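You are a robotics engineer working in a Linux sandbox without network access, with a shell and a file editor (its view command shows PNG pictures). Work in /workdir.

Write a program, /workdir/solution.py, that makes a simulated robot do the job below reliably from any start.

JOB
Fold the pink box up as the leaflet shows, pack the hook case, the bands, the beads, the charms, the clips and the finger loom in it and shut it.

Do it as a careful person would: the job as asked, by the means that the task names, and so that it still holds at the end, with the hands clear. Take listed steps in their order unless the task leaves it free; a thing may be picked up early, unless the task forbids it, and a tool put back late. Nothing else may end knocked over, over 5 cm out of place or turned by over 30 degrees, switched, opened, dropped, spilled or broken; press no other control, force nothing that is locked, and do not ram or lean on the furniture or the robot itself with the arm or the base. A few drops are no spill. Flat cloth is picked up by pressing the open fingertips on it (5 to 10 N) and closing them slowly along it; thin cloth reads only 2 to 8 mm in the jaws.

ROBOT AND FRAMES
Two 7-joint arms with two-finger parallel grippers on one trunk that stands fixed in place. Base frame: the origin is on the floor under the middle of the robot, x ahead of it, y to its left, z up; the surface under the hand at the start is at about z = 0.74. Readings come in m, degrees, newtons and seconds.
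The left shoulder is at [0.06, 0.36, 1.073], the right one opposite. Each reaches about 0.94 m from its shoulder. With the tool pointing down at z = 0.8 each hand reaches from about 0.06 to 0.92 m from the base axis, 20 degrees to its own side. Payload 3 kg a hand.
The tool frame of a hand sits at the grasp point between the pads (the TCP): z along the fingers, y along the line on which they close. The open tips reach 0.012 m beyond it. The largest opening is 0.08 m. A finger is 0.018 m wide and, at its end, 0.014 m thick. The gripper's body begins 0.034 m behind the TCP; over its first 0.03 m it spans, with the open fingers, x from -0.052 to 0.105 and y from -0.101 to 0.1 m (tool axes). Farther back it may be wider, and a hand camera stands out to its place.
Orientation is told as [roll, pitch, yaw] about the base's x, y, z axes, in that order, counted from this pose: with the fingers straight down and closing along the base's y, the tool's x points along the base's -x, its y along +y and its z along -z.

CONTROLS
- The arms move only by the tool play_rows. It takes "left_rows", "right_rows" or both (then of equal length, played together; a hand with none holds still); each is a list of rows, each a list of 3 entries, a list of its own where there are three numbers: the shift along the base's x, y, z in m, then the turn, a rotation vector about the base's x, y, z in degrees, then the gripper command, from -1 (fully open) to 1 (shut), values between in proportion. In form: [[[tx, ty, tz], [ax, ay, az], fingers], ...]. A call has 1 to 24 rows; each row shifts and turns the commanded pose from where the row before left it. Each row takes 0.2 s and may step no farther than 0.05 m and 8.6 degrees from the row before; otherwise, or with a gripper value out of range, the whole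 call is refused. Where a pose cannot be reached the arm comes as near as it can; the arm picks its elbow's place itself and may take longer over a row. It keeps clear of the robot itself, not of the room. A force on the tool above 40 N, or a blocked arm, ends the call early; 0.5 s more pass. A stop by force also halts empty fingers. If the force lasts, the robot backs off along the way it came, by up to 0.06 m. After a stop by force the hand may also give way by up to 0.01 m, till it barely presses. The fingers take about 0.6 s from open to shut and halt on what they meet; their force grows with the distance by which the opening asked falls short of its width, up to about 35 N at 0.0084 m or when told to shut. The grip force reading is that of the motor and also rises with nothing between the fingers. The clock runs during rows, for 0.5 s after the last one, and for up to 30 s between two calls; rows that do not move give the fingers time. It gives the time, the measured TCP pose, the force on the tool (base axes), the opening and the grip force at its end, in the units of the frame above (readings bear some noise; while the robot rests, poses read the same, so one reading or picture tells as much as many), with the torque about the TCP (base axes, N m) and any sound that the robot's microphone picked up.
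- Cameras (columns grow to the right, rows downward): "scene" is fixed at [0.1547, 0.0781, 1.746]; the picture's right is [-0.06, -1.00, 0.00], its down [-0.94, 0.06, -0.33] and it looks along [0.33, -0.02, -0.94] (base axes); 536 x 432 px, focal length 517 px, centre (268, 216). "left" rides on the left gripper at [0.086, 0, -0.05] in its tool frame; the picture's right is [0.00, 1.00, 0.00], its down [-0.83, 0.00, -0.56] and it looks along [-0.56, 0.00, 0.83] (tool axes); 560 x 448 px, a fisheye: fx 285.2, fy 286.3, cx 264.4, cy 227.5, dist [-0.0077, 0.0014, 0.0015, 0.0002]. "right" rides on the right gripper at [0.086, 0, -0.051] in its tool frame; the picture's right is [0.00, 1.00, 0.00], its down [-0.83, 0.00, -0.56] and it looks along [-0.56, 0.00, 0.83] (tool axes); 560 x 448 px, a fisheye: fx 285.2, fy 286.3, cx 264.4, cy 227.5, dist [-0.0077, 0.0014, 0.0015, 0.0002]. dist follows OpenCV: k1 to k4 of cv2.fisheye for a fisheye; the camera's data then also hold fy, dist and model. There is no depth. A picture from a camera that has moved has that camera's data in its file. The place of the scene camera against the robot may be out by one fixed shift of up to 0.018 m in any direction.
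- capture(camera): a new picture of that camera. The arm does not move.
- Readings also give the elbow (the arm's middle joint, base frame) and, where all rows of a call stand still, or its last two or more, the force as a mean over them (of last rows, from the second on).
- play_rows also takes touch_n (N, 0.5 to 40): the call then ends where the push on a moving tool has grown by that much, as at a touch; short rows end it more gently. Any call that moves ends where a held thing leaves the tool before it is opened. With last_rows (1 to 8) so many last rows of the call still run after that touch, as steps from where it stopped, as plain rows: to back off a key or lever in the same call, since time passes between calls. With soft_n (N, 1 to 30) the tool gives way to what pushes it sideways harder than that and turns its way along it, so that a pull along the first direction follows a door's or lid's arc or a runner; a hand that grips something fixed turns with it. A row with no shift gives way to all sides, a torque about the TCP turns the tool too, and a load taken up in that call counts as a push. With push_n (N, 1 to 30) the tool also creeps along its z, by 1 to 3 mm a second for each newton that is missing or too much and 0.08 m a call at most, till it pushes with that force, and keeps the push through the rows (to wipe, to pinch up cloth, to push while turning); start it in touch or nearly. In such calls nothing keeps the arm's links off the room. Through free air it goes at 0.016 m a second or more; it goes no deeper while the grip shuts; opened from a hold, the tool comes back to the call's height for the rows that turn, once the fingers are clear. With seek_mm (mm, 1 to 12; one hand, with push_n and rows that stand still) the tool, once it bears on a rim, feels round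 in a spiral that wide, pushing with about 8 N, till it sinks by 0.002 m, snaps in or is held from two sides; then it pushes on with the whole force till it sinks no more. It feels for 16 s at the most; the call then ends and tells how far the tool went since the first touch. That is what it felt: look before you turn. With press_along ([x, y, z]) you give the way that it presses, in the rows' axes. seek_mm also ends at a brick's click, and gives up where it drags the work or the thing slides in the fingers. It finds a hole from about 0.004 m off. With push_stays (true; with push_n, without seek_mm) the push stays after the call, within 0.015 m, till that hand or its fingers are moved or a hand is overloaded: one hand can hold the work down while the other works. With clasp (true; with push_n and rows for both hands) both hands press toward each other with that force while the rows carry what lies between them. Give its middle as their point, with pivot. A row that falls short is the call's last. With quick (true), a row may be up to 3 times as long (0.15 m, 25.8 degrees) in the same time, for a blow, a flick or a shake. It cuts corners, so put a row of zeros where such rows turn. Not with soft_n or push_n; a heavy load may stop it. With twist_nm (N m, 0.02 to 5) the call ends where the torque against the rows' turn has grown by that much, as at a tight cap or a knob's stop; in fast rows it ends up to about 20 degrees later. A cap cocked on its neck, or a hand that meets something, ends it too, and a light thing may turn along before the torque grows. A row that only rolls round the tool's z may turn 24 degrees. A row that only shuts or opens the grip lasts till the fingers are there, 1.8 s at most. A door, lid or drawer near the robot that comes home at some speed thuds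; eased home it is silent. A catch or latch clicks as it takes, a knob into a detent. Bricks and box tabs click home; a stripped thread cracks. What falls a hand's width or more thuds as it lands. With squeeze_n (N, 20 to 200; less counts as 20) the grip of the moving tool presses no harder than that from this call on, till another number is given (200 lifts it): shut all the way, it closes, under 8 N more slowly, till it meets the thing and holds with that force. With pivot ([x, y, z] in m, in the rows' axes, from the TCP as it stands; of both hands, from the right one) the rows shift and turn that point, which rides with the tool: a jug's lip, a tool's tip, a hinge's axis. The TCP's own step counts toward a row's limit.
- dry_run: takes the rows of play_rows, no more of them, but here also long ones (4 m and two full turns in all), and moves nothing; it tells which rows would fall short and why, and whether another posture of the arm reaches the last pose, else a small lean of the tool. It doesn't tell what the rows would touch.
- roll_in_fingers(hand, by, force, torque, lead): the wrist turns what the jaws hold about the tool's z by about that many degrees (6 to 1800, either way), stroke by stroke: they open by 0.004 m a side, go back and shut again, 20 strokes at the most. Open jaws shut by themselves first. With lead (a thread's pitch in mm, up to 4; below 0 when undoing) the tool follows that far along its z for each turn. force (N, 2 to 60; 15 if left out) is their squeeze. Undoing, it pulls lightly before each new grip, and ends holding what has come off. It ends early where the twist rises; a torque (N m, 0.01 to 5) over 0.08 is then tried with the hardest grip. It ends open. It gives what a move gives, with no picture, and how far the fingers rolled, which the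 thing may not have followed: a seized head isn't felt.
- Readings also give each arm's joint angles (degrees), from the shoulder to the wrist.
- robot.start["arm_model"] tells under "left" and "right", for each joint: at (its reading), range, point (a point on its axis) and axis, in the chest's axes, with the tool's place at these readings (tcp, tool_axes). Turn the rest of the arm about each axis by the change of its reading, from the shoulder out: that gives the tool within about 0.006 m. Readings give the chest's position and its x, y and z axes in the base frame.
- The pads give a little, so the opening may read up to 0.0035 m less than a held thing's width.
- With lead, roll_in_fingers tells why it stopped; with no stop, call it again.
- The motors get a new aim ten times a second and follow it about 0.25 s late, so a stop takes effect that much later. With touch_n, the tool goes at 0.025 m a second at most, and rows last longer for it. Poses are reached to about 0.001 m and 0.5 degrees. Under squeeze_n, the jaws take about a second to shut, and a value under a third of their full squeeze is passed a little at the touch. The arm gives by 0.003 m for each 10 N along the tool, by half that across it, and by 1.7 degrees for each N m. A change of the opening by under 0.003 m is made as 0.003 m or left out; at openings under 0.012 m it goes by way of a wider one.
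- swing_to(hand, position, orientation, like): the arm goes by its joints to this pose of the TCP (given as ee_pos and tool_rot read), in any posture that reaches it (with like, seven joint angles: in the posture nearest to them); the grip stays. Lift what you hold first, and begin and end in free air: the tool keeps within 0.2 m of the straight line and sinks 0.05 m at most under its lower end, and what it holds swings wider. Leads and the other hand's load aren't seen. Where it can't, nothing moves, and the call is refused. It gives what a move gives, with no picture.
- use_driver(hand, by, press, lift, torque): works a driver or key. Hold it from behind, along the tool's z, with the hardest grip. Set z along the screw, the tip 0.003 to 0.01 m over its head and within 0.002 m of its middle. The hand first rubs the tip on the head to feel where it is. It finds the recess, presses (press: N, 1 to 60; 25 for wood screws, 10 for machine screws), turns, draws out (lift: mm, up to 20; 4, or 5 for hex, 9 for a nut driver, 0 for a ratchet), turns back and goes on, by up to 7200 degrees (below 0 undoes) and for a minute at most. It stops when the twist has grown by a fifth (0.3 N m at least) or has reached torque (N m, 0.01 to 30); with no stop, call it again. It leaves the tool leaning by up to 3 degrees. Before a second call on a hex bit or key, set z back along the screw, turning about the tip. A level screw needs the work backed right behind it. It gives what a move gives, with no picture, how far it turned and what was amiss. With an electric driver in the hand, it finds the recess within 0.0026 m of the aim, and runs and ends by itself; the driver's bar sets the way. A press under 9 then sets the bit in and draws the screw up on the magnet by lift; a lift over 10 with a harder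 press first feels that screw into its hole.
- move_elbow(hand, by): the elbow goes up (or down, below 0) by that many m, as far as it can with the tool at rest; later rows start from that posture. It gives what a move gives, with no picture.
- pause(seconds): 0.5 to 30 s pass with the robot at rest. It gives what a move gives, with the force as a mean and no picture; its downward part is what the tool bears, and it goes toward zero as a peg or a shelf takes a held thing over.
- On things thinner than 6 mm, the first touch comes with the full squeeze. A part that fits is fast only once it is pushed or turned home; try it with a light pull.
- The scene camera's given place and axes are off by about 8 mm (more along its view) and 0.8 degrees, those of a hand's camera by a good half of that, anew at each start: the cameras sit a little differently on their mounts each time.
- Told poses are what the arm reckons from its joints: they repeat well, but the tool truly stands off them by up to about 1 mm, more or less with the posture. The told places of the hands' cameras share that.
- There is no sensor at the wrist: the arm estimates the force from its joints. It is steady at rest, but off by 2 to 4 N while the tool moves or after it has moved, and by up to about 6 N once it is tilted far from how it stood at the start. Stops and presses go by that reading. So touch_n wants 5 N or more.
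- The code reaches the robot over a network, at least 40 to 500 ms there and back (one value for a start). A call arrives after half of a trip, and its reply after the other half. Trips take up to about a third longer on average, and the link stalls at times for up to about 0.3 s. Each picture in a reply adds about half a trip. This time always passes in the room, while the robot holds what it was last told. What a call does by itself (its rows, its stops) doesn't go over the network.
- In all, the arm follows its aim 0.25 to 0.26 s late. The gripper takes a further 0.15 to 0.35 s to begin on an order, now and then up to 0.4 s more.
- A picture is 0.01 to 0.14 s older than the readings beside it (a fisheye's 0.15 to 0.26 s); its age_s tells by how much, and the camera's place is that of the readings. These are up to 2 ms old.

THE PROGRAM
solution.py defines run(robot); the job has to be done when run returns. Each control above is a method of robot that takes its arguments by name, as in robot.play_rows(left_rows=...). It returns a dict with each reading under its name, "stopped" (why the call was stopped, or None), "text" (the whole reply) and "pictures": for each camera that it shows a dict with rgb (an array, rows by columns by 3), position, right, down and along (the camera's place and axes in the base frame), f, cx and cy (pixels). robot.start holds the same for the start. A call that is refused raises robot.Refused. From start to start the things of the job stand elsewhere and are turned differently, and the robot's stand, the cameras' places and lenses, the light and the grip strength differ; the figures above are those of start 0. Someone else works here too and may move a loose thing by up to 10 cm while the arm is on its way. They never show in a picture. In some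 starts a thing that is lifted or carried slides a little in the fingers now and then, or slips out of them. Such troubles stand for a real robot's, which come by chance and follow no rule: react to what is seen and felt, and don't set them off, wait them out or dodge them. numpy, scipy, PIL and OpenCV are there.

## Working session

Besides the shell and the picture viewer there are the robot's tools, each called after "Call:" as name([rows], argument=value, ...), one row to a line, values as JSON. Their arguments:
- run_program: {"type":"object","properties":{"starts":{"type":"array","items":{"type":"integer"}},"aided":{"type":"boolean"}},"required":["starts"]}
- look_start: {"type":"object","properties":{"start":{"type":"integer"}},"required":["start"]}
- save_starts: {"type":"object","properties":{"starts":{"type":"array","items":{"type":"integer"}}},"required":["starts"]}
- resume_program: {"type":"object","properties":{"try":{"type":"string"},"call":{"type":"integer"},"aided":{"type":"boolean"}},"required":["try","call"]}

Start 0 reads:
time: 0.0
left_ee_pos: [0.5422, 0.3131, 0.9939]
left_tool_rot: [0.0, 0.0, 0.0]
left_wrist_force: [0.0, 0.0, 0.0]
left_wrist_torque: [0.0, 0.0, 0.0]
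left_finger_gap: 0.0799
left_gripper_force: 0.1
left_joint angles: [2.7, -5.0, 2.8, 136.7, 0.3, 48.3, 5.3]
left_elbow: [0.115, 0.3531, 1.395]
right_ee_pos: [0.5291, -0.1649, 1.0012]
right_tool_rot: [-0.1, 0.1, -0.1]
right_wrist_force: [0.0, 0.0, 0.0]
right_wrist_torque: [0.0, 0.0, 0.0]
right_finger_gap: 0.0799
right_gripper_force: 0.1
right_joint angles: [18.6, -1.7, 4.0, 131.6, 0.1, 50.3, 22.6]
right_elbow: [0.1271, -0.331, 1.391]
chest position: [-0.0, -0.0001, 1.073]
chest axes: [[1.0, -0.0002, 0.0], [0.0002, 1.0, 0.0], [0.0, 0.0, 1.0]]
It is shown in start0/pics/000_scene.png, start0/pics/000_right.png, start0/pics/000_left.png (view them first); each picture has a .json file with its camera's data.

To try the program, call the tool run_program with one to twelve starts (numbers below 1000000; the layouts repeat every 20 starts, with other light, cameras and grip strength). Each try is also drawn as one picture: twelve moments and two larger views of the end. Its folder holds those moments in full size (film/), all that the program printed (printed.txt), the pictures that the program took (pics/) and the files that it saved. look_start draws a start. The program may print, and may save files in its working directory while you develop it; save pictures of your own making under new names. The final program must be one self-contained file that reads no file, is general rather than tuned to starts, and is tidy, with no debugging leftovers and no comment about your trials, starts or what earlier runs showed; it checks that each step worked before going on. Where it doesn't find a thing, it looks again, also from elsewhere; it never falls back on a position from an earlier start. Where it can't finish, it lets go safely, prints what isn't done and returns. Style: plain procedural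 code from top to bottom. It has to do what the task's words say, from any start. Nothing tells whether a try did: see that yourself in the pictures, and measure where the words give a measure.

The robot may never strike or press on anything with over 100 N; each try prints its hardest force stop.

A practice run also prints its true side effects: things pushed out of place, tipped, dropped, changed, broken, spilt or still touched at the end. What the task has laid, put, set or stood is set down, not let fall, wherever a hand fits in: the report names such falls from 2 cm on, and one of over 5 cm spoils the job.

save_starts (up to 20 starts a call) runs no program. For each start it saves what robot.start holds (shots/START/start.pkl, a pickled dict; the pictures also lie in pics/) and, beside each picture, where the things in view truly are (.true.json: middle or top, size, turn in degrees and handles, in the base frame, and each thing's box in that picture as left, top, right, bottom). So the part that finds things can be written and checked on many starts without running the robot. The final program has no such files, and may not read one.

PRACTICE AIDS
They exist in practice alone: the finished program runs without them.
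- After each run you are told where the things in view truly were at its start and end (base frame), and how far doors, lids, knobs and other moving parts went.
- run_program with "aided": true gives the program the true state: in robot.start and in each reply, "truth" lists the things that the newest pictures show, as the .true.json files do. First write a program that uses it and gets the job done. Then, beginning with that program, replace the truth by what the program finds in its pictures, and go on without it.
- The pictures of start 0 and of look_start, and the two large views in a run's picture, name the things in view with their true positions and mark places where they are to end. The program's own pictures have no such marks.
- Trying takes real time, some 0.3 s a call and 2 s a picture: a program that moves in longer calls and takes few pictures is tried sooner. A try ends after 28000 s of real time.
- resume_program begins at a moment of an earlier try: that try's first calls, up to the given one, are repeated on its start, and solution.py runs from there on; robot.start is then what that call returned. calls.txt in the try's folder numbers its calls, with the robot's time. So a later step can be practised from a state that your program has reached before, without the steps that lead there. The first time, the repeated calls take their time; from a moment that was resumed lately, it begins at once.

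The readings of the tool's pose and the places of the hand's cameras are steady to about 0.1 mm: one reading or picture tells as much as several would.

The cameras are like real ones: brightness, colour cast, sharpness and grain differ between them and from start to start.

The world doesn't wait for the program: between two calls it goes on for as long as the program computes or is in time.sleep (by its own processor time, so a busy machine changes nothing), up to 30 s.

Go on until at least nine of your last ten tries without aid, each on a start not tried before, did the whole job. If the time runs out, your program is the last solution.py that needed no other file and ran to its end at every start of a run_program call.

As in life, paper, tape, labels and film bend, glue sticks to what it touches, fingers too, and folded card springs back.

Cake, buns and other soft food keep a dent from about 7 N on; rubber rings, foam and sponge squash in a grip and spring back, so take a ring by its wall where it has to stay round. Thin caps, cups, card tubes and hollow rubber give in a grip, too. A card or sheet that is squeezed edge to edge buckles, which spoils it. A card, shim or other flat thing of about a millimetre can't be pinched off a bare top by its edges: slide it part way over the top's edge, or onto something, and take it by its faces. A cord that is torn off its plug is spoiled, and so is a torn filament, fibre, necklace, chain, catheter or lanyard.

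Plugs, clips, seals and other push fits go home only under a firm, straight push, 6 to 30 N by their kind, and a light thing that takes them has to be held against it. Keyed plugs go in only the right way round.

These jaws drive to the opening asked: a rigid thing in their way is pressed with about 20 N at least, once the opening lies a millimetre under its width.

```bash
cd /workdir; ls -laR . | head -50; cat start0/pics/*.json; nproc; free -g; python3 -V
```

```text
.:
total 16
drwxr-xr-x  4 agent agent 4096 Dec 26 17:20 .
drwxr-xr-x 22 root  root  4096 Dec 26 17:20 ..
drwxr-xr-x  2 agent agent 4096 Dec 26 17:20 pics
drwxr-xr-x  3 agent agent 4096 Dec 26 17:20 start0

./pics:
total 8
drwxr-xr-x 2 agent agent 4096 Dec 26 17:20 .
drwxr-xr-x 4 agent agent 4096 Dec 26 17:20 ..

./start0:
total 12
drwxr-xr-x 3 agent agent 4096 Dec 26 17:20 .
drwxr-xr-x 4 agent agent 4096 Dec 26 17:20 ..
drwxr-xr-x 2 agent agent 4096 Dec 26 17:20 pics

./start0/pics:
total 984
drwxr-xr-x 2 agent agent   4096 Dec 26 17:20 .
drwxr-xr-x 3 agent agent   4096 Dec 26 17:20 ..
-rw-r--r-- 1 agent agent    272 Jan  1  1970 000_left.json
-rw-r--r-- 1 agent agent 339412 Jan  1  1970 000_left.png
-rw-r--r-- 1 agent agent    273 Jan  1  1970 000_right.json
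-rw-r--r-- 1 agent agent 297175 Jan  1  1970 000_right.png
-rw-r--r-- 1 agent agent    198 Jan  1  1970 000_scene.json
-rw-r--r-- 1 agent agent 347567 Jan  1  1970 000_scene.png
{"position": [0.4566, 0.3129, 1.0446], "right": [0.002, 1.0, -0.0007], "down": [0.8276, -0.0013, 0.5613], "along": [0.5613, -0.0016, -0.8276], "f": 285.2, "cx": 264.4, "cy": 227.5, "fy": 286.3, "dist": [-0.0077, 0.0014, 0.0015, 0.0002], "model": "fisheye", "age_s": 0.201}{"position": [0.4427, -0.1653, 1.0524], "right": [0.0039, 1.0, -0.0024], "down": [0.8284, -0.002, 0.5602], "along": [0.5602, -0.0042, -0.8284], "f": 285.2, "cx": 264.4, "cy": 227.5, "fy": 286.3, "dist": [-0.0077, 0.0014, 0.0015, 0.0002], "model": "fisheye", "age_s": 0.192}{"position": [0.1547, 0.0781, 1.746], "right": [-0.0602, -0.9982, 0.0], "down": [-0.9408, 0.0567, -0.3342], "along": [0.3336, -0.0201, -0.9425], "f": 517.4, "cx": 268.0, "cy": 216.0, "age_s": 0.092}2
               total        used        free      shared  buff/cache   available
Mem:               3           0           3           0           0           3
Swap:              0           0           0
Python 3.13.15
```

View /workdir/start0/pics/000_scene.png

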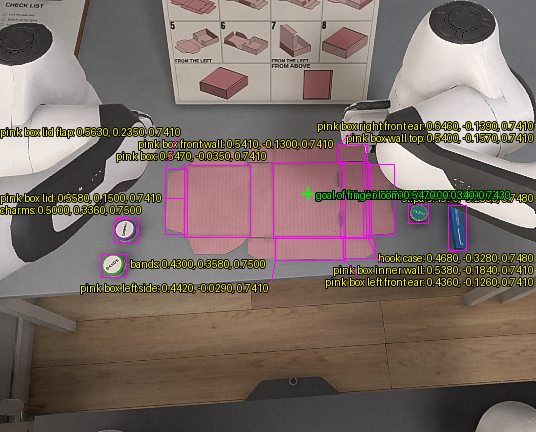

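View /workdir/start0/pics/000_right.png

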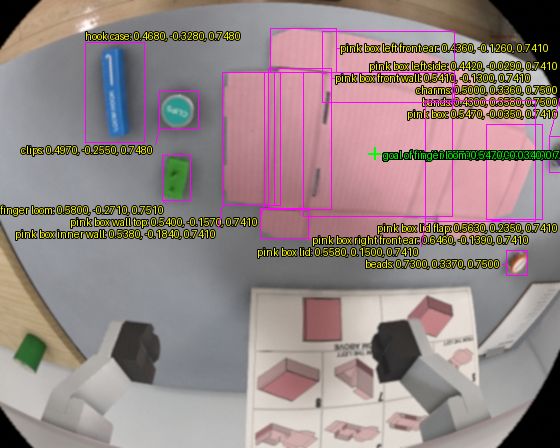

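View /workdir/start0/pics/000_left.png

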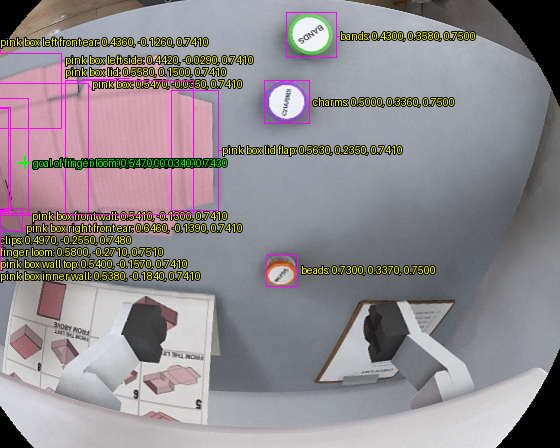

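Call:
save_starts(starts=[0,1,2,3,4,5,6,7,8,9,10,11,12,13,14,15,16,17,18,19])

```text
shots/0: start.pkl, pics/000_scene.true.json, pics/000_right.true.json, pics/000_left.true.json
shots/1: start.pkl, pics/000_scene.true.json, pics/000_right.true.json, pics/000_left.true.json
shots/2: start.pkl, pics/000_scene.true.json, pics/000_right.true.json, pics/000_left.true.json
shots/3: start.pkl, pics/000_scene.true.json, pics/000_right.true.json, pics/000_left.true.json
shots/4: start.pkl, pics/000_scene.true.json, pics/000_right.true.json, pics/000_left.true.json
shots/5: start.pkl, pics/000_scene.true.json, pics/000_right.true.json, pics/000_left.true.json
shots/6: start.pkl, pics/000_scene.true.json, pics/000_right.true.json, pics/000_left.true.json
shots/7: start.pkl, pics/000_scene.true.json, pics/000_right.true.json, pics/000_left.true.json
shots/8: start.pkl, pics/000_scene.true.json, pics/000_right.true.json, pics/000_left.true.json
shots/9: start.pkl, pics/000_scene.true.json, pics/000_right.true.json, pics/000_left.true.json
shots/10: start.pkl, pics/000_scene.true.json, pics/000_right.true.json, pics/000_left.true.json
shots/11: start.pkl, pics/000_scene.true.json, pics/000_right.true.json, pics/000_left.true.json
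shots/12: start.pkl, pics/000_scene.true.json, pics/000_right.true.json, pics/000_left.true.json
shots/13: start.pkl, pics/000_scene.true.json, pics/000_right.true.json, pics/000_left.true.json
shots/14: start.pkl, pics/000_scene.true.json, pics/000_right.true.json, pics/000_left.true.json
shots/15: start.pkl, pics/000_scene.true.json, pics/000_right.true.json, pics/000_left.true.json
shots/16: start.pkl, pics/000_scene.true.json, pics/000_right.true.json, pics/000_left.true.json
shots/17: start.pkl, pics/000_scene.true.json, pics/000_right.true.json, pics/000_left.true.json
shots/18: start.pkl, pics/000_scene.true.json, pics/000_right.true.json, pics/000_left.true.json
shots/19: start.pkl, pics/000_scene.true.json, pics/000_right.true.json, pics/000_left.true.json
```

Call:
look_start(start=1)

```text
time: 0.0
left_ee_pos: [0.5066, 0.3273, 1.0571]
left_tool_rot: [-0.1, 0.0, -0.1]
left_wrist_force: [0.0, 0.0, 0.0]
left_wrist_torque: [0.0, 0.0, 0.0]
left_finger_gap: 0.08
left_gripper_force: 0.0
left_joint angles: [-0.3, -16.3, 4.3, 138.5, 1.5, 57.7, 2.9]
left_elbow: [0.051, 0.3538, 1.399]
right_ee_pos: [0.5634, -0.1677, 1.0114]
right_tool_rot: [0.0, 0.0, 0.0]
right_wrist_force: [0.0, 0.0, 0.0]
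right_wrist_torque: [0.0, 0.0, 0.0]
right_finger_gap: 0.08
right_gripper_force: 0.0
right_joint angles: [16.1, 2.4, 4.8, 124.9, -0.3, 52.7, 21.1]
right_elbow: [0.15, -0.3271, 1.3851]
chest position: [-0.0001, 0.0, 1.0729]
chest axes: [[1.0, -0.0002, 0.0], [0.0002, 1.0, 0.0], [0.0, 0.0, 1.0]]
pictures: runs/002_start1/pics/000_scene.png, runs/002_start1/pics/000_right.png, runs/002_start1/pics/000_left.png
```

```bash
cd /workdir; ls shots/0 shots/0/pics; cat shots/0/pics/000_scene.true.json; echo; cat shots/0/pics/000_right.true.json; echo; python3 -c "
import pickle
s=pickle.load(open('shots/0/start.pkl','rb'))
for k,v in s.items():
    if k!='pictures': print(k, v)
print({k:{kk:(vv if kk!='rgb' else vv.shape) for kk,vv in v.items()} for k,v in s['pictures'].items()})
"; pip list 2>/dev/null
```

```text
shots/0:
pics
start.pkl

shots/0/pics:
000_left.json
000_left.png
000_left.true.json
000_right.json
000_right.png
000_right.true.json
000_scene.json
000_scene.png
000_scene.true.json
{"time_s": 0.0, "things": [{"name": "pink box", "centre": [0.547, -0.035, 0.741], "size": [0.163, 0.143, 0.003], "yaw": -3.0, "tilt": 0, "foot_top_z": [0.74, 0.743], "box": [273, 163, 345, 238]}, {"name": "hook case", "centre": [0.468, -0.328, 0.748], "size": [0.1, 0.02, 0.017], "yaw": 177.0, "tilt": 0, "foot_top_z": [0.74, 0.757], "box": [448, 205, 466, 250]}, {"name": "pink box inside", "top": [0.547, -0.034, 0.743], "size": [0.136, 0.106], "yaw": -3.0}, {"name": "bands", "centre": [0.43, 0.358, 0.75], "size": [0.043, 0.043, 0.021], "yaw": -51.0, "tilt": 0, "foot_top_z": [0.74, 0.761], "box": [101, 254, 126, 277]}, {"name": "beads", "centre": [0.73, 0.337, 0.75], "size": [0.043, 0.043, 0.021], "yaw": 147.0, "tilt": 0, "foot_top_z": [0.74, 0.761]}, {"name": "charms", "centre": [0.5, 0.336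, 0.75], "size": [0.043, 0.043, 0.021], "yaw": 171.0, "tilt": 0, "foot_top_z": [0.74, 0.761], "box": [114, 219, 138, 242]}, {"name": "clips", "centre": [0.497, -0.255, 0.748], "size": [0.036, 0.036, 0.017], "yaw": -115.0, "tilt": 0, "foot_top_z": [0.74, 0.757], "box": [408, 204, 428, 223]}, {"name": "finger loom", "centre": [0.58, -0.271, 0.751], "size": [0.052, 0.026, 0.023], "yaw": -18.0, "tilt": 0, "foot_top_z": [0.74, 0.763]}, {"name": "pink box wall top", "centre": [0.54, -0.157, 0.741], "moves": "turns", "axis": [-1.0, 0.06, 0.0], "pivot": [0.54, -0.154, 0.741], "now": -0.0, "shut_open": [90.0, 0.0], "box": [363, 164, 371, 235]}, {"name": "pink box inner wall", "centre": [0.538, -0.184, 0.741], "handles": [[0.537, -0.199, 0.741]], "moves": "turns", "axis": [-1.0, 0.06, 0.0], "pivot": [0.54, -0.161, 0.741], "now": 0.0, "shut_open": [90.0, 0.0], "box": [366, 164, 394, 235]}, {"name": "pink box front wall", "centre": [0.541, -0.13, 0.741], "moves": "turns", "axis": [-1.0, 0.06, 0.0], "pivot": [0.543, -0.107, 0.741], "now": -0.0, "shut_open": [90.0, 0.0], "box": [340, 162, 369, 237]}, {"name": "pink box lid flap", "centre": [0.563, 0.235, 0.741], "handles": [[0.564, 0.247, 0.741]], "moves": "turns", "axis": [1.0, -0.06, 0.0], "pivot": [0.562, 0.216, 0.741], "now": 0.0, "shut_open": [90.0, 0.0], "box": [165, 169, 187, 234]}, {"name": "pink box left front ear", "centre": [0.436, -0.126, 0.741], "handles": [[0.445, -0.15, 0.741]], "moves": "turns", "axis": [-1.0, 0.06, 0.0], "pivot": [0.437, -0.097, 0.741], "now": -0.0, "shut_open": [90.0, 0.0], "box": [343, 238, 374, 258]}, {"name": "pink box right front ear", "centre": [0.646, -0.139, 0.741], "handles": [[0.64, -0.161, 0.741]], "moves": "turns", "axis": [-1.0, 0.06, 0.0], "pivot": [0.649, -0.11, 0.741], "now": -0.0, "shut_open":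 [90.0, 0.0], "box": [338, 144, 367, 162]}, {"name": "pink box lid", "centre": [0.558, 0.15, 0.741], "moves": "turns", "axis": [1.0, -0.06, 0.0], "pivot": [0.554, 0.083, 0.741], "now": 0.0, "shut_open": [90.0, 0.0], "box": [184, 165, 250, 237]}, {"name": "pink box left side", "centre": [0.442, -0.029, 0.741], "moves": "turns", "axis": [0.06, 1.0, 0.0], "pivot": [0.466, -0.031, 0.741], "now": -0.0, "shut_open": [90.0, 0.0], "box": [275, 236, 345, 260]}]}
{"time_s": 0.0, "things": [{"name": "pink box", "centre": [0.547, -0.035, 0.741], "size": [0.163, 0.143, 0.003], "yaw": -3.0, "tilt": 0, "foot_top_z": [0.74, 0.743], "box": [303, 72, 452, 216]}, {"name": "hook case", "centre": [0.468, -0.328, 0.748], "size": [0.1, 0.02, 0.017], "yaw": 177.0, "tilt": 0, "foot_top_z": [0.74, 0.757], "box": [85, 42, 144, 142]}, {"name": "pink box inside", "top": [0.547, -0.034, 0.743], "size": [0.136, 0.106], "yaw": -3.0}, {"name": "bands", "centre": [0.43, 0.358, 0.75], "size": [0.043, 0.043, 0.021], "yaw": -51.0, "tilt": 0, "foot_top_z": [0.74, 0.761], "box": [564, 104, 577, 132]}, {"name": "beads", "centre": [0.73, 0.337, 0.75], "size": [0.043, 0.043, 0.021], "yaw": 147.0, "tilt": 0, "foot_top_z": [0.74, 0.761], "box": [506, 250, 527, 275]}, {"name": "charms", "centre": [0.5, 0.336, 0.75], "size": [0.043, 0.043, 0.021], "yaw": 171.0, "tilt": 0, "foot_top_z": [0.74, 0.761], "box": [549, 136, 575, 172]}, {"name": "clips", "centre": [0.497, -0.255, 0.748], "size": [0.036, 0.036, 0.017], "yaw": -115.0, "tilt": 0, "foot_top_z": [0.74, 0.757], "box": [159, 91, 198, 129]}, {"name": "finger loom", "centre": [0.58, -0.271, 0.751], "size": [0.052, 0.026, 0.023], "yaw": -18.0, "tilt": 0, "foot_top_z": [0.74, 0.763], "box": [162, 155, 190, 200]}, {"name": "pink box wall top", "centre": [0.54, -0.157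, 0.741], "moves": "turns", "axis": [-1.0, 0.06, 0.0], "pivot": [0.54, -0.154, 0.741], "now": -0.0, "shut_open": [90.0, 0.0], "box": [264, 72, 280, 205]}, {"name": "pink box inner wall", "centre": [0.538, -0.184, 0.741], "handles": [[0.537, -0.199, 0.741]], "moves": "turns", "axis": [-1.0, 0.06, 0.0], "pivot": [0.54, -0.161, 0.741], "now": 0.0, "shut_open": [90.0, 0.0], "box": [222, 72, 274, 205]}, {"name": "pink box front wall", "centre": [0.541, -0.13, 0.741], "moves": "turns", "axis": [-1.0, 0.06, 0.0], "pivot": [0.543, -0.107, 0.741], "now": -0.0, "shut_open": [90.0, 0.0], "box": [268, 68, 331, 209]}, {"name": "pink box lid flap", "centre": [0.563, 0.235, 0.741], "handles": [[0.564, 0.247, 0.741]], "moves": "turns", "axis": [1.0, -0.06, 0.0], "pivot": [0.562, 0.216, 0.741], "now": 0.0, "shut_open": [90.0, 0.0], "box": [486, 124, 542, 219]}, {"name": "pink box left front ear", "centre": [0.436, -0.126, 0.741], "handles": [[0.445, -0.15, 0.741]], "moves": "turns", "axis": [-1.0, 0.06, 0.0], "pivot": [0.437, -0.097, 0.741], "now": -0.0, "shut_open": [90.0, 0.0], "box": [270, 28, 336, 72]}, {"name": "pink box right front ear", "centre": [0.646, -0.139, 0.741], "handles": [[0.64, -0.161, 0.741]], "moves": "turns", "axis": [-1.0, 0.06, 0.0], "pivot": [0.649, -0.11, 0.741], "now": -0.0, "shut_open": [90.0, 0.0], "box": [260, 208, 308, 238]}, {"name": "pink box lid", "centre": [0.558, 0.15, 0.741], "moves": "turns", "axis": [1.0, -0.06, 0.0], "pivot": [0.554, 0.083, 0.741], "now": 0.0, "shut_open": [90.0, 0.0], "box": [425, 100, 535, 221]}, {"name": "pink box left side", "centre": [0.442, -0.029, 0.741], "moves": "turns", "axis": [0.06, 1.0, 0.0], "pivot": [0.466, -0.031, 0.741], "now": -0.0, "shut_open": [90.0, 0.0], "box": [322, 31, 454, 102]}]}
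stopped None
text time: 0.0
left_ee_pos: [0.5422, 0.3131, 0.9939]
left_tool_rot: [0.0, 0.0, 0.0]
left_wrist_force: [0.0, 0.0, 0.0]
left_wrist_torque: [0.0, 0.0, 0.0]
left_finger_gap: 0.0799
left_gripper_force: 0.1
left_joint angles: [2.7, -5.0, 2.8, 136.7, 0.3, 48.3, 5.3]
left_elbow: [0.115, 0.3531, 1.395]
right_ee_pos: [0.5291, -0.1649, 1.0012]
right_tool_rot: [-0.1, 0.1, -0.1]
right_wrist_force: [0.0, 0.0, 0.0]
right_wrist_torque: [0.0, 0.0, 0.0]
right_finger_gap: 0.0799
right_gripper_force: 0.1
right_joint angles: [18.6, -1.7, 4.0, 131.6, 0.1, 50.3, 22.6]
right_elbow: [0.1271, -0.331, 1.391]
chest position: [-0.0, -0.0001, 1.073]
chest axes: [[1.0, -0.0002, 0.0], [0.0002, 1.0, 0.0], [0.0, 0.0, 1.0]]
time 0.0
left_ee_pos [0.5422, 0.3131, 0.9939]
left_tool_rot [0.0, 0.0, 0.0]
left_wrist_force [0.0, 0.0, 0.0]
left_wrist_torque [0.0, 0.0, 0.0]
left_finger_gap 0.0799
left_gripper_force 0.1
left_joint angles [2.7, -5.0, 2.8, 136.7, 0.3, 48.3, 5.3]
left_elbow [0.115, 0.3531, 1.395]
right_ee_pos [0.5291, -0.1649, 1.0012]
right_tool_rot [-0.1, 0.1, -0.1]
right_wrist_force [0.0, 0.0, 0.0]
right_wrist_torque [0.0, 0.0, 0.0]
right_finger_gap 0.0799
right_gripper_force 0.1
right_joint angles [18.6, -1.7, 4.0, 131.6, 0.1, 50.3, 22.6]
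right_elbow [0.1271, -0.331, 1.391]
chest position [-0.0, -0.0001, 1.073]
chest axes [[1.0, -0.0002, 0.0], [0.0002, 1.0, 0.0], [0.0, 0.0, 1.0]]
arm_model {'left': {'at': [2.69, -4.96, 2.85, 136.67, 0.33, 48.31, 5.31], 'range': [[-164.0, 164.0], [-99.0, 99.0], [-164.0, 164.0], [6.0, 174.0], [-164.0, 164.0], [-33.0, 179.0], [-209.0, 119.0]], 'point': [[0.06, 0.36, 0.0], [0.06, 0.36, 0.0], [0.0327, 0.3613, 0.3148], [0.1145, 0.3533, 0.3219], [0.4545, 0.3213, 0.128], [0.4545, 0.3213, 0.128], [0.5421, 0.3132, 0.021]], 'axis': [[0.0, 0.0, -1.0], [0.0469, 0.9989, 0.0], [0.0864, -0.0041, -0.9963], [0.0963, 0.9953, 0.0043], [-0.7433, 0.069, 0.6654], [0.0925, 0.9957, 0.0], [0.0005, 0.0, 1.0]], 'slides': [False, False, False, False, False, False, False], 'tcp': [0.5421, 0.3132, -0.079], 'tool_axes': [[-1.0, -0.0001, 0.0005], [-0.0001, 1.0, 0.0], [-0.0005, 0.0, -1.0]]}, 'right': {'at': [18.57, -1.72, 4.02, 131.56, 0.08, 50.31, 22.64], 'range': [[-164.0, 164.0], [-99.0, 99.0], [-164.0, 164.0], [6.0, 174.0], [-164.0, 164.0], [-33.0, 179.0], [-209.0, 119.0]], 'point': [[0.06, -0.36, 0.0], [0.06, -0.36, 0.0], [0.051, -0.363, 0.3159], [0.1271, -0.3313, 0.3183], [0.4483, -0.1981, 0.1357], [0.4483, -0.1981, 0.1357], [0.5294, -0.1646, 0.0284]], 'axis': [[0.0, 0.0, 1.0], [-0.3185, 0.9479, 0.0], [-0.0285, -0.0096, 0.9995], [-0.3842, 0.9233, -0.0021], [0.7094, 0.2937, -0.6407], [-0.3834, 0.9236, -0.001], [-0.002, -0.002, -1.0]], 'slides': [False, False, False, False, False, False, False], 'tcp': [0.5292, -0.1648, -0.0716], 'tool_axes': [[-1.0, 0.0017, 0.002], [0.0017, 1.0, -0.002], [-0.002, -0.002, -1.0]]}}
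{'scene': {'position': array([0.1547, 0.0781, 1.746 ]), 'right': array([-0.0602, -0.9982,  0.    ]), 'down': array([-0.9408,  0.0567, -0.3342]), 'along': array([ 0.3336, -0.0201, -0.9425]), 'f': 517.4, 'cx': 268.0, 'cy': 216.0, 'age_s': 0.092, 'rgb': (432, 536, 3)}, 'right': {'position': array([ 0.4427, -0.1653,  1.0524]), 'right': array([ 0.0039,  1.    , -0.0024]), 'down': array([ 0.8284, -0.002 ,  0.5602]), 'along': array([ 0.5602, -0.0042, -0.8284]), 'f': 285.2, 'cx': 264.4, 'cy': 227.5, 'fy': 286.3, 'dist': array([-0.0077,  0.0014,  0.0015,  0.0002]), 'model': 'fisheye', 'age_s': 0.192, 'rgb': (448, 560, 3)}, 'left': {'position': array([0.4566, 0.3129, 1.0446]), 'right': array([ 2.e-03,  1.e+00, -7.e-04]), 'down': array([ 0.8276, -0.0013,  0.5613]), 'along': array([ 0.5613, -0.0016, -0.8276]), 'f': 285.2, 'cx': 264.4, 'cy': 227.5, 'fy': 286.3, 'dist': array([-0.0077,  0.0014,  0.0015,  0.0002]), 'model': 'fisheye', 'age_s': 0.201, 'rgb': (448, 560, 3)}}
```

View /workdir/runs/002_start1/pics/000_scene.png

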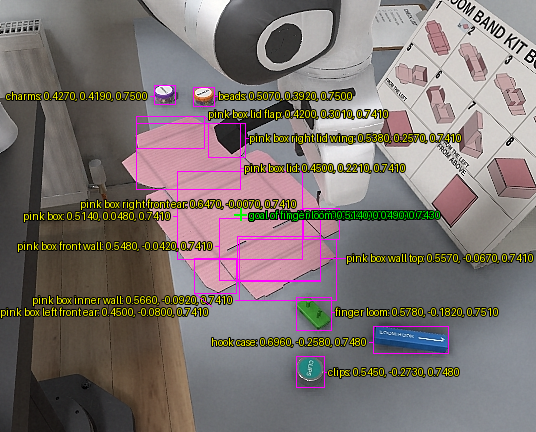

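```bash
cd /workdir; mkdir -p dev view; cat > dev/sheet.py <<'E'
import pickle, numpy as np, json
from PIL import Image, ImageDraw
for cam in ['scene','left','right']:
  for part in range(2):
    W,H=(536,432) if cam=='scene' else (560,448)
    im=Image.new('RGB',(W*4,H*3))
    for i in range(10):
        k=part*10+i
        s=pickle.load(open(f'shots/{k}/start.pkl','rb'))
        p=Image.fromarray(s['pictures'][cam]['rgb'])
        ImageDraw.Draw(p).text((5,5),str(k),fill=(255,255,0))
        im.paste(p,((i%4)*W,(i//4)*H))
    im.save(f'view/sheet_{cam}{part}.png')
for k in range(20):
    s=pickle.load(open(f'shots/{k}/start.pkl','rb'))
    T={}
    for cam in ['scene','left','right']:
        for t in json.load(open(f'shots/{k}/pics/000_{cam}.true.json'))['things']: T[t['name']]=t
    print(k, s['left_ee_pos'], s['right_ee_pos'], s['pictures']['scene']['position'], s['pictures']['scene']['f'], s['pictures']['scene']['rgb'].shape, s['pictures']['left']['f'], s['chest position'])
    for n,t in T.items():
        if 'size' in t: print('    ',n,t.get('centre',t.get('top')),t['size'],t['yaw'])
E
python3 dev/sheet.py
```

```text
0 [0.5422, 0.3131, 0.9939] [0.5291, -0.1649, 1.0012] [0.1547 0.0781 1.746 ] 517.4 (432, 536, 3) 285.2 [-0.0, -0.0001, 1.073]
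     pink box [0.547, -0.035, 0.741] [0.163, 0.143, 0.003] -3.0
     hook case [0.468, -0.328, 0.748] [0.1, 0.02, 0.017] 177.0
     pink box inside [0.547, -0.034, 0.743] [0.136, 0.106] -3.0
     bands [0.43, 0.358, 0.75] [0.043, 0.043, 0.021] -51.0
     beads [0.73, 0.337, 0.75] [0.043, 0.043, 0.021] 147.0
     charms [0.5, 0.336, 0.75] [0.043, 0.043, 0.021] 171.0
     clips [0.497, -0.255, 0.748] [0.036, 0.036, 0.017] -115.0
     finger loom [0.58, -0.271, 0.751] [0.052, 0.026, 0.023] -18.0
1 [0.5066, 0.3273, 1.0571] [0.5634, -0.1677, 1.0114] [ 0.3943 -0.6249  1.4491] 564.1 (432, 536, 3) 285.2 [-0.0001, 0.0, 1.0729]
     pink box [0.514, 0.048, 0.741] [0.163, 0.143, 0.003] 20.0
     hook case [0.696, -0.258, 0.748] [0.1, 0.02, 0.017] -22.0
     pink box inside [0.514, 0.049, 0.743] [0.136, 0.106] 20.0
     bands [0.698, 0.399, 0.75] [0.043, 0.043, 0.021] -14.0
     beads [0.507, 0.392, 0.75] [0.043, 0.043, 0.021] 28.0
     charms [0.427, 0.419, 0.75] [0.043, 0.043, 0.021] 111.0
     clips [0.545, -0.273, 0.748] [0.036, 0.036, 0.017] -117.0
     finger loom [0.578, -0.182, 0.751] [0.052, 0.026, 0.023] 114.0
2 [0.6037, 0.1385, 1.0432] [0.558, -0.351, 1.0242] [ 0.2053 -0.0158  1.7584] 544.3 (432, 536, 3) 285.2 [0.0002, 0.0, 1.073]
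     pink box [0.435, -0.028, 0.741] [0.163, 0.143, 0.003] 5.0
     hook case [0.502, -0.383, 0.748] [0.1, 0.02, 0.017] -13.0
     pink box inside [0.434, -0.026, 0.743] [0.136, 0.106] 5.0
     bands [0.314, 0.225, 0.75] [0.043, 0.043, 0.021] -45.0
     beads [0.484, 0.33, 0.75] [0.043, 0.043, 0.021] -19.0
     charms [0.604, 0.226, 0.75] [0.043, 0.043, 0.021] 70.0
     clips [0.367, -0.353, 0.748] [0.036, 0.036, 0.017] -118.0
     finger loom [0.435, -0.312, 0.751] [0.052, 0.026, 0.023] -40.0
     leaflet [0.721, -0.151, 0.873] [0.42, 0.193, 0.265] -101.0
3 [0.5366, 0.4468, 1.0513] [0.6105, -0.0295, 1.0223] [ 0.3229 -0.5572  1.3194] 438.5 (432, 536, 3) 285.2 [0.0, -0.0001, 1.0729]
     pink box [0.563, 0.233, 0.741] [0.163, 0.143, 0.003] -165.0
     hook case [0.688, -0.105, 0.748] [0.1, 0.02, 0.017] -14.0
     pink box inside [0.564, 0.232, 0.743] [0.136, 0.106] -165.0
     bands [0.489, 0.464, 0.75] [0.043, 0.043, 0.021] 57.0
     beads [0.41, 0.478, 0.75] [0.043, 0.043, 0.021] 60.0
     charms [0.456, 0.547, 0.75] [0.043, 0.043, 0.021] -90.0
     clips [0.432, -0.197, 0.748] [0.036, 0.036, 0.017] -146.0
     finger loom [0.428, 0.015, 0.751] [0.052, 0.026, 0.023] 159.0
4 [0.6175, 0.1823, 1.0318] [0.526, -0.3123, 1.0296] [0.1543 0.6481 1.3813] 499.2 (432, 536, 3) 285.2 [0.0001, -0.0001, 1.0729]
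     pink box [0.613, -0.043, 0.741] [0.163, 0.143, 0.003] 1.0
     hook case [0.611, -0.378, 0.748] [0.1, 0.02, 0.017] -31.0
     pink box inside [0.613, -0.041, 0.743] [0.136, 0.106] 1.0
     bands [0.606, 0.394, 0.75] [0.043, 0.043, 0.021] 0.0
     beads [0.71, 0.258, 0.75] [0.043, 0.043, 0.021] -158.0
     charms [0.503, 0.26, 0.75] [0.043, 0.043, 0.021] -152.0
     clips [0.519, -0.261, 0.748] [0.036, 0.036, 0.017] -126.0
     finger loom [0.516, -0.342, 0.751] [0.052, 0.026, 0.023] -174.0
5 [0.6125, 0.1628, 1.0445] [0.4643, -0.3212, 1.0683] [ 0.0774 -0.9915  1.6272] 593.5 (432, 536, 3) 285.2 [0.0, -0.0002, 1.073]
     pink box [0.622, -0.101, 0.741] [0.163, 0.143, 0.003] -1.0
     hook case [0.565, -0.417, 0.748] [0.1, 0.02, 0.017] 8.0
     pink box inside [0.622, -0.099, 0.743] [0.136, 0.106] -1.0
     bands [0.429, 0.265, 0.75] [0.043, 0.043, 0.021] 73.0
     beads [0.542, 0.288, 0.75] [0.043, 0.043, 0.021] -100.0
     charms [0.757, 0.229, 0.75] [0.043, 0.043, 0.021] 68.0
     clips [0.435, -0.313, 0.748] [0.036, 0.036, 0.017] -107.0
     finger loom [0.573, -0.319, 0.751] [0.052, 0.026, 0.023] 43.0
6 [0.4508, 0.4236, 1.0371] [0.5671, -0.0395, 1.0761] [0.0863 0.0544 1.7602] 430.9 (432, 536, 3) 285.2 [-0.0001, -0.0001, 1.073]
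     pink box [0.369, 0.067, 0.741] [0.163, 0.143, 0.003] -16.0
     hook case [0.54, -0.113, 0.748] [0.1, 0.02, 0.017] -123.0
     pink box inside [0.369, 0.069, 0.743] [0.136, 0.106] -16.0
     bands [0.581, 0.491, 0.75] [0.043, 0.043, 0.021] 32.0
     beads [0.382, 0.446, 0.75] [0.043, 0.043, 0.021] -19.0
     charms [0.458, 0.495, 0.75] [0.043, 0.043, 0.021] 23.0
     clips [0.434, -0.182, 0.748] [0.036, 0.036, 0.017] 75.0
     finger loom [0.352, -0.252, 0.751] [0.052, 0.026, 0.023] -109.0
     leaflet [0.706, 0.177, 0.873] [0.42, 0.193, 0.265] -96.0
7 [0.5761, 0.3365, 1.026] [0.4984, -0.2266, 1.0752] [ 0.0692 -0.5667  1.414 ] 493.1 (432, 536, 3) 285.2 [-0.0002, 0.0001, 1.0732]
     pink box [0.417, -0.03, 0.741] [0.163, 0.143, 0.003] -7.0
     hook case [0.51, -0.269, 0.748] [0.1, 0.02, 0.017] 162.0
     pink box inside [0.418, -0.028, 0.743] [0.136, 0.106] -7.0
     bands [0.278, 0.28, 0.75] [0.043, 0.043, 0.021] 161.0
     beads [0.457, 0.384, 0.75] [0.043, 0.043, 0.021] -170.0
     charms [0.366, 0.335, 0.75] [0.043, 0.043, 0.021] -110.0
     clips [0.28, -0.238, 0.748] [0.036, 0.036, 0.017] 170.0
     finger loom [0.356, -0.253, 0.751] [0.052, 0.026, 0.023] 25.0
     leaflet [0.765, 0.106, 0.873] [0.42, 0.193, 0.265] -99.0
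8 [0.5057, 0.1841, 1.0547] [0.5054, -0.2293, 0.9826] [0.1952 0.6909 1.442 ] 513.4 (432, 536, 3) 285.2 [-0.0001, -0.0, 1.073]
     pink box [0.604, -0.026, 0.741] [0.163, 0.143, 0.003] -16.0
     hook case [0.732, -0.243, 0.748] [0.1, 0.02, 0.017] -72.0
     pink box inside [0.605, -0.024, 0.743] [0.136, 0.106] -16.0
     bands [0.444, 0.082, 0.75] [0.043, 0.043, 0.021] 131.0
     beads [0.495, 0.386, 0.75] [0.043, 0.043, 0.021] 154.0
     charms [0.553, 0.284, 0.75] [0.043, 0.043, 0.021] -47.0
     clips [0.494, -0.248, 0.748] [0.036, 0.036, 0.017] -36.0
     finger loom [0.421, -0.082, 0.751] [0.052, 0.026, 0.023] 52.0
9 [0.3991, 0.3529, 1.0186] [0.5824, -0.0305, 1.0384] [0.3512 0.4677 1.7929] 362.7 (432, 536, 3) 285.2 [-0.0, 0.0, 1.0729]
     pink box [0.469, 0.052, 0.741] [0.163, 0.143, 0.003] 2.0
     hook case [0.499, -0.255, 0.748] [0.1, 0.02, 0.017] -94.0
     pink box inside [0.469, 0.053, 0.743] [0.136, 0.106] 2.0
     bands [0.357, 0.463, 0.75] [0.043, 0.043, 0.021] 56.0
     beads [0.456, 0.556, 0.75] [0.043, 0.043, 0.021] 76.0
     charms [0.464, 0.417, 0.75] [0.043, 0.043, 0.021] -15.0
     clips [0.311, -0.136, 0.748] [0.036, 0.036, 0.017] -26.0
     finger loom [0.425, -0.198, 0.751] [0.052, 0.026, 0.023] -59.0
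10 [0.4968, 0.4264, 1.0472] [0.5935, -0.0206, 0.9892] [0.1534 0.8094 1.3794] 457.7 (432, 536, 3) 285.2 [-0.0001, 0.0001, 1.073]
     pink box [0.379, 0.131, 0.741] [0.163, 0.143, 0.003] -22.0
     hook case [0.408, -0.239, 0.748] [0.1, 0.02, 0.017] 3.0
     pink box inside [0.38, 0.133, 0.743] [0.136, 0.106] -22.0
     bands [0.507, 0.479, 0.75] [0.043, 0.043, 0.021] -88.0
     beads [0.299, 0.435, 0.75] [0.043, 0.043, 0.021] -51.0
     charms [0.383, 0.415, 0.75] [0.043, 0.043, 0.021] 42.0
     clips [0.629, -0.169, 0.748] [0.036, 0.036, 0.017] 21.0
     finger loom [0.57, -0.072, 0.751] [0.052, 0.026, 0.023] 67.0
     leaflet [0.768, 0.105, 0.873] [0.42, 0.193, 0.265] -90.0
11 [0.479, 0.2211, 0.9992] [0.5869, -0.1333, 0.973] [0.1364 0.7563 1.9794] 591.5 (432, 536, 3) 285.2 [0.0002, 0.0001, 1.0731]
     pink box [0.469, 0.062, 0.741] [0.163, 0.143, 0.003] 3.0
     hook case [0.543, -0.232, 0.748] [0.1, 0.02, 0.017] 6.0
     pink box inside [0.469, 0.064, 0.743] [0.136, 0.106] 3.0
     bands [0.449, 0.45, 0.75] [0.043, 0.043, 0.021] -4.0
     beads [0.518, 0.435, 0.75] [0.043, 0.043, 0.021] -13.0
     charms [0.607, 0.283, 0.75] [0.043, 0.043, 0.021] -148.0
     clips [0.537, -0.327, 0.748] [0.036, 0.036, 0.017] -137.0
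     finger loom [0.454, -0.431, 0.751] [0.052, 0.026, 0.023] 179.0
12 [0.5196, 0.2865, 1.0589] [0.6306, -0.2647, 0.9853] [-0.0312  0.6278  1.3626] 580.8 (432, 536, 3) 285.2 [0.0001, -0.0001, 1.0731]
     pink box [0.508, 0.004, 0.741] [0.163, 0.143, 0.003] -17.0
     hook case [0.713, -0.298, 0.748] [0.1, 0.02, 0.017] 46.0
     pink box inside [0.508, 0.005, 0.743] [0.136, 0.106] -17.0
     bands [0.755, 0.349, 0.75] [0.043, 0.043, 0.021] 77.0
     beads [0.466, 0.424, 0.75] [0.043, 0.043, 0.021] -154.0
     charms [0.544, 0.371, 0.75] [0.043, 0.043, 0.021] 101.0
     clips [0.599, -0.288, 0.748] [0.036, 0.036, 0.017] 88.0
     finger loom [0.506, -0.229, 0.751] [0.052, 0.026, 0.023] -167.0
13 [0.548, 0.2166, 1.0283] [0.4979, -0.1995, 1.0372] [0.2605 0.1683 1.7643] 409.2 (432, 536, 3) 285.2 [0.0, -0.0001, 1.0729]
     pink box [0.454, 0.003, 0.741] [0.163, 0.143, 0.003] -6.0
     hook case [0.366, -0.398, 0.748] [0.1, 0.02, 0.017] -105.0
     pink box inside [0.455, 0.004, 0.743] [0.136, 0.106] -6.0
     bands [0.482, 0.34, 0.75] [0.043, 0.043, 0.021] 52.0
     beads [0.611, 0.271, 0.75] [0.043, 0.043, 0.021] 169.0
     charms [0.682, 0.299, 0.75] [0.043, 0.043, 0.021] 8.0
     clips [0.546, -0.229, 0.748] [0.036, 0.036, 0.017] -97.0
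     finger loom [0.451, -0.35, 0.751] [0.052, 0.026, 0.023] 93.0
14 [0.5019, 0.3871, 1.0169] [0.4079, -0.0468, 1.0598] [ 0.2369 -0.5113  1.4477] 556.8 (432, 536, 3) 285.2 [-0.0, -0.0002, 1.0731]
     pink box [0.577, 0.083, 0.741] [0.163, 0.143, 0.003] 19.0
     hook case [0.632, -0.212, 0.748] [0.1, 0.02, 0.017] 41.0
     pink box inside [0.577, 0.085, 0.743] [0.136, 0.106] 19.0
     bands [0.569, 0.451, 0.75] [0.043, 0.043, 0.021] -179.0
     beads [0.682, 0.341, 0.75] [0.043, 0.043, 0.021] 88.0
     charms [0.509, 0.514, 0.75] [0.043, 0.043, 0.021] -7.0
     clips [0.474, -0.137, 0.748] [0.036, 0.036, 0.017] 178.0
     finger loom [0.469, -0.195, 0.751] [0.052, 0.026, 0.023] 152.0
15 [0.6092, 0.3155, 0.9958] [0.5629, -0.1768, 1.0498] [0.176  0.6543 1.4467] 445.1 (432, 536, 3) 285.2 [-0.0001, 0.0001, 1.073]
     pink box [0.394, 0.063, 0.741] [0.163, 0.143, 0.003] -6.0
     hook case [0.468, -0.212, 0.748] [0.1, 0.02, 0.017] -88.0
     pink box inside [0.394, 0.065, 0.743] [0.136, 0.106] -6.0
     bands [0.603, 0.307, 0.75] [0.043, 0.043, 0.021] -42.0
     beads [0.294, 0.354, 0.75] [0.043, 0.043, 0.021] 80.0
     charms [0.26, 0.234, 0.75] [0.043, 0.043, 0.021] 177.0
     clips [0.291, -0.231, 0.748] [0.036, 0.036, 0.017] 111.0
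     finger loom [0.401, -0.372, 0.751] [0.052, 0.026, 0.023] 142.0
     leaflet [0.679, -0.021, 0.873] [0.42, 0.193, 0.265] -106.0
16 [0.5433, 0.2936, 1.0013] [0.5394, -0.2222, 1.058] [0.0148 0.6891 1.4142] 483.7 (432, 536, 3) 285.2 [0.0001, 0.0, 1.073]
     pink box [0.405, -0.016, 0.741] [0.163, 0.143, 0.003] 18.0
     hook case [0.463, -0.296, 0.748] [0.1, 0.02, 0.017] 59.0
     pink box inside [0.405, -0.015, 0.743] [0.136, 0.106] 18.0
     bands [0.323, 0.355, 0.75] [0.043, 0.043, 0.021] 44.0
     beads [0.513, 0.381, 0.75] [0.043, 0.043, 0.021] 28.0
     charms [0.395, 0.431, 0.75] [0.043, 0.043, 0.021] 53.0
     clips [0.541, -0.209, 0.748] [0.036, 0.036, 0.017] 124.0
     finger loom [0.371, -0.287, 0.751] [0.052, 0.026, 0.023] 32.0
     leaflet [0.752, 0.091, 0.873] [0.42, 0.193, 0.265] -91.0
17 [0.4879, 0.259, 0.9901] [0.4652, -0.2528, 1.0294] [-0.1223 -1.2464  1.782 ] 593.5 (432, 536, 3) 285.2 [0.0, -0.0001, 1.073]
     pink box [0.506, -0.051, 0.741] [0.163, 0.143, 0.003] 1.0
     hook case [0.416, -0.245, 0.748] [0.1, 0.02, 0.017] -31.0
     pink box inside [0.506, -0.049, 0.743] [0.136, 0.106] 1.0
     bands [0.405, 0.287, 0.75] [0.043, 0.043, 0.021] -38.0
     beads [0.635, 0.332, 0.75] [0.043, 0.043, 0.021] 157.0
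     charms [0.473, 0.391, 0.75] [0.043, 0.043, 0.021] -139.0
     clips [0.627, -0.274, 0.748] [0.036, 0.036, 0.017] 3.0
     finger loom [0.441, -0.333, 0.751] [0.052, 0.026, 0.023] -52.0
18 [0.5931, 0.1502, 1.0525] [0.5975, -0.3193, 1.0343] [ 0.0669 -0.0977  1.7234] 507.2 (432, 536, 3) 285.2 [0.0, -0.0002, 1.073]
     pink box [0.44, -0.077, 0.741] [0.163, 0.143, 0.003] -156.0
     hook case [0.342, -0.243, 0.748] [0.1, 0.02, 0.017] -64.0
     pink box inside [0.441, -0.079, 0.743] [0.136, 0.106] -156.0
     bands [0.305, 0.217, 0.75] [0.043, 0.043, 0.021] -74.0
     beads [0.414, 0.266, 0.75] [0.043, 0.043, 0.021] -40.0
     charms [0.549, 0.272, 0.75] [0.043, 0.043, 0.021] 86.0
     clips [0.266, -0.317, 0.748] [0.036, 0.036, 0.017] 9.0
     finger loom [0.348, -0.395, 0.751] [0.052, 0.026, 0.023] 126.0
     leaflet [0.757, 0.006, 0.873] [0.42, 0.193, 0.265] -85.0
19 [0.4461, 0.3289, 1.0547] [0.5468, -0.1095, 1.0726] [0.1156 0.8413 1.3757] 492.8 (432, 536, 3) 285.2 [0.0, 0.0001, 1.0731]
     pink box [0.39, 0.061, 0.741] [0.163, 0.143, 0.003] 26.0
     hook case [0.449, -0.225, 0.748] [0.1, 0.02, 0.017] -139.0
     pink box inside [0.389, 0.063, 0.743] [0.136, 0.106] 26.0
     bands [0.353, 0.449, 0.75] [0.043, 0.043, 0.021] -5.0
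     beads [0.537, 0.49, 0.75] [0.043, 0.043, 0.021] -65.0
     charms [0.525, 0.392, 0.75] [0.043, 0.043, 0.021] 128.0
     clips [0.292, -0.154, 0.748] [0.036, 0.036, 0.017] 4.0
     finger loom [0.314, -0.269, 0.751] [0.052, 0.026, 0.023] 134.0
     leaflet [0.685, 0.032, 0.873] [0.42, 0.193, 0.265] -105.0
```

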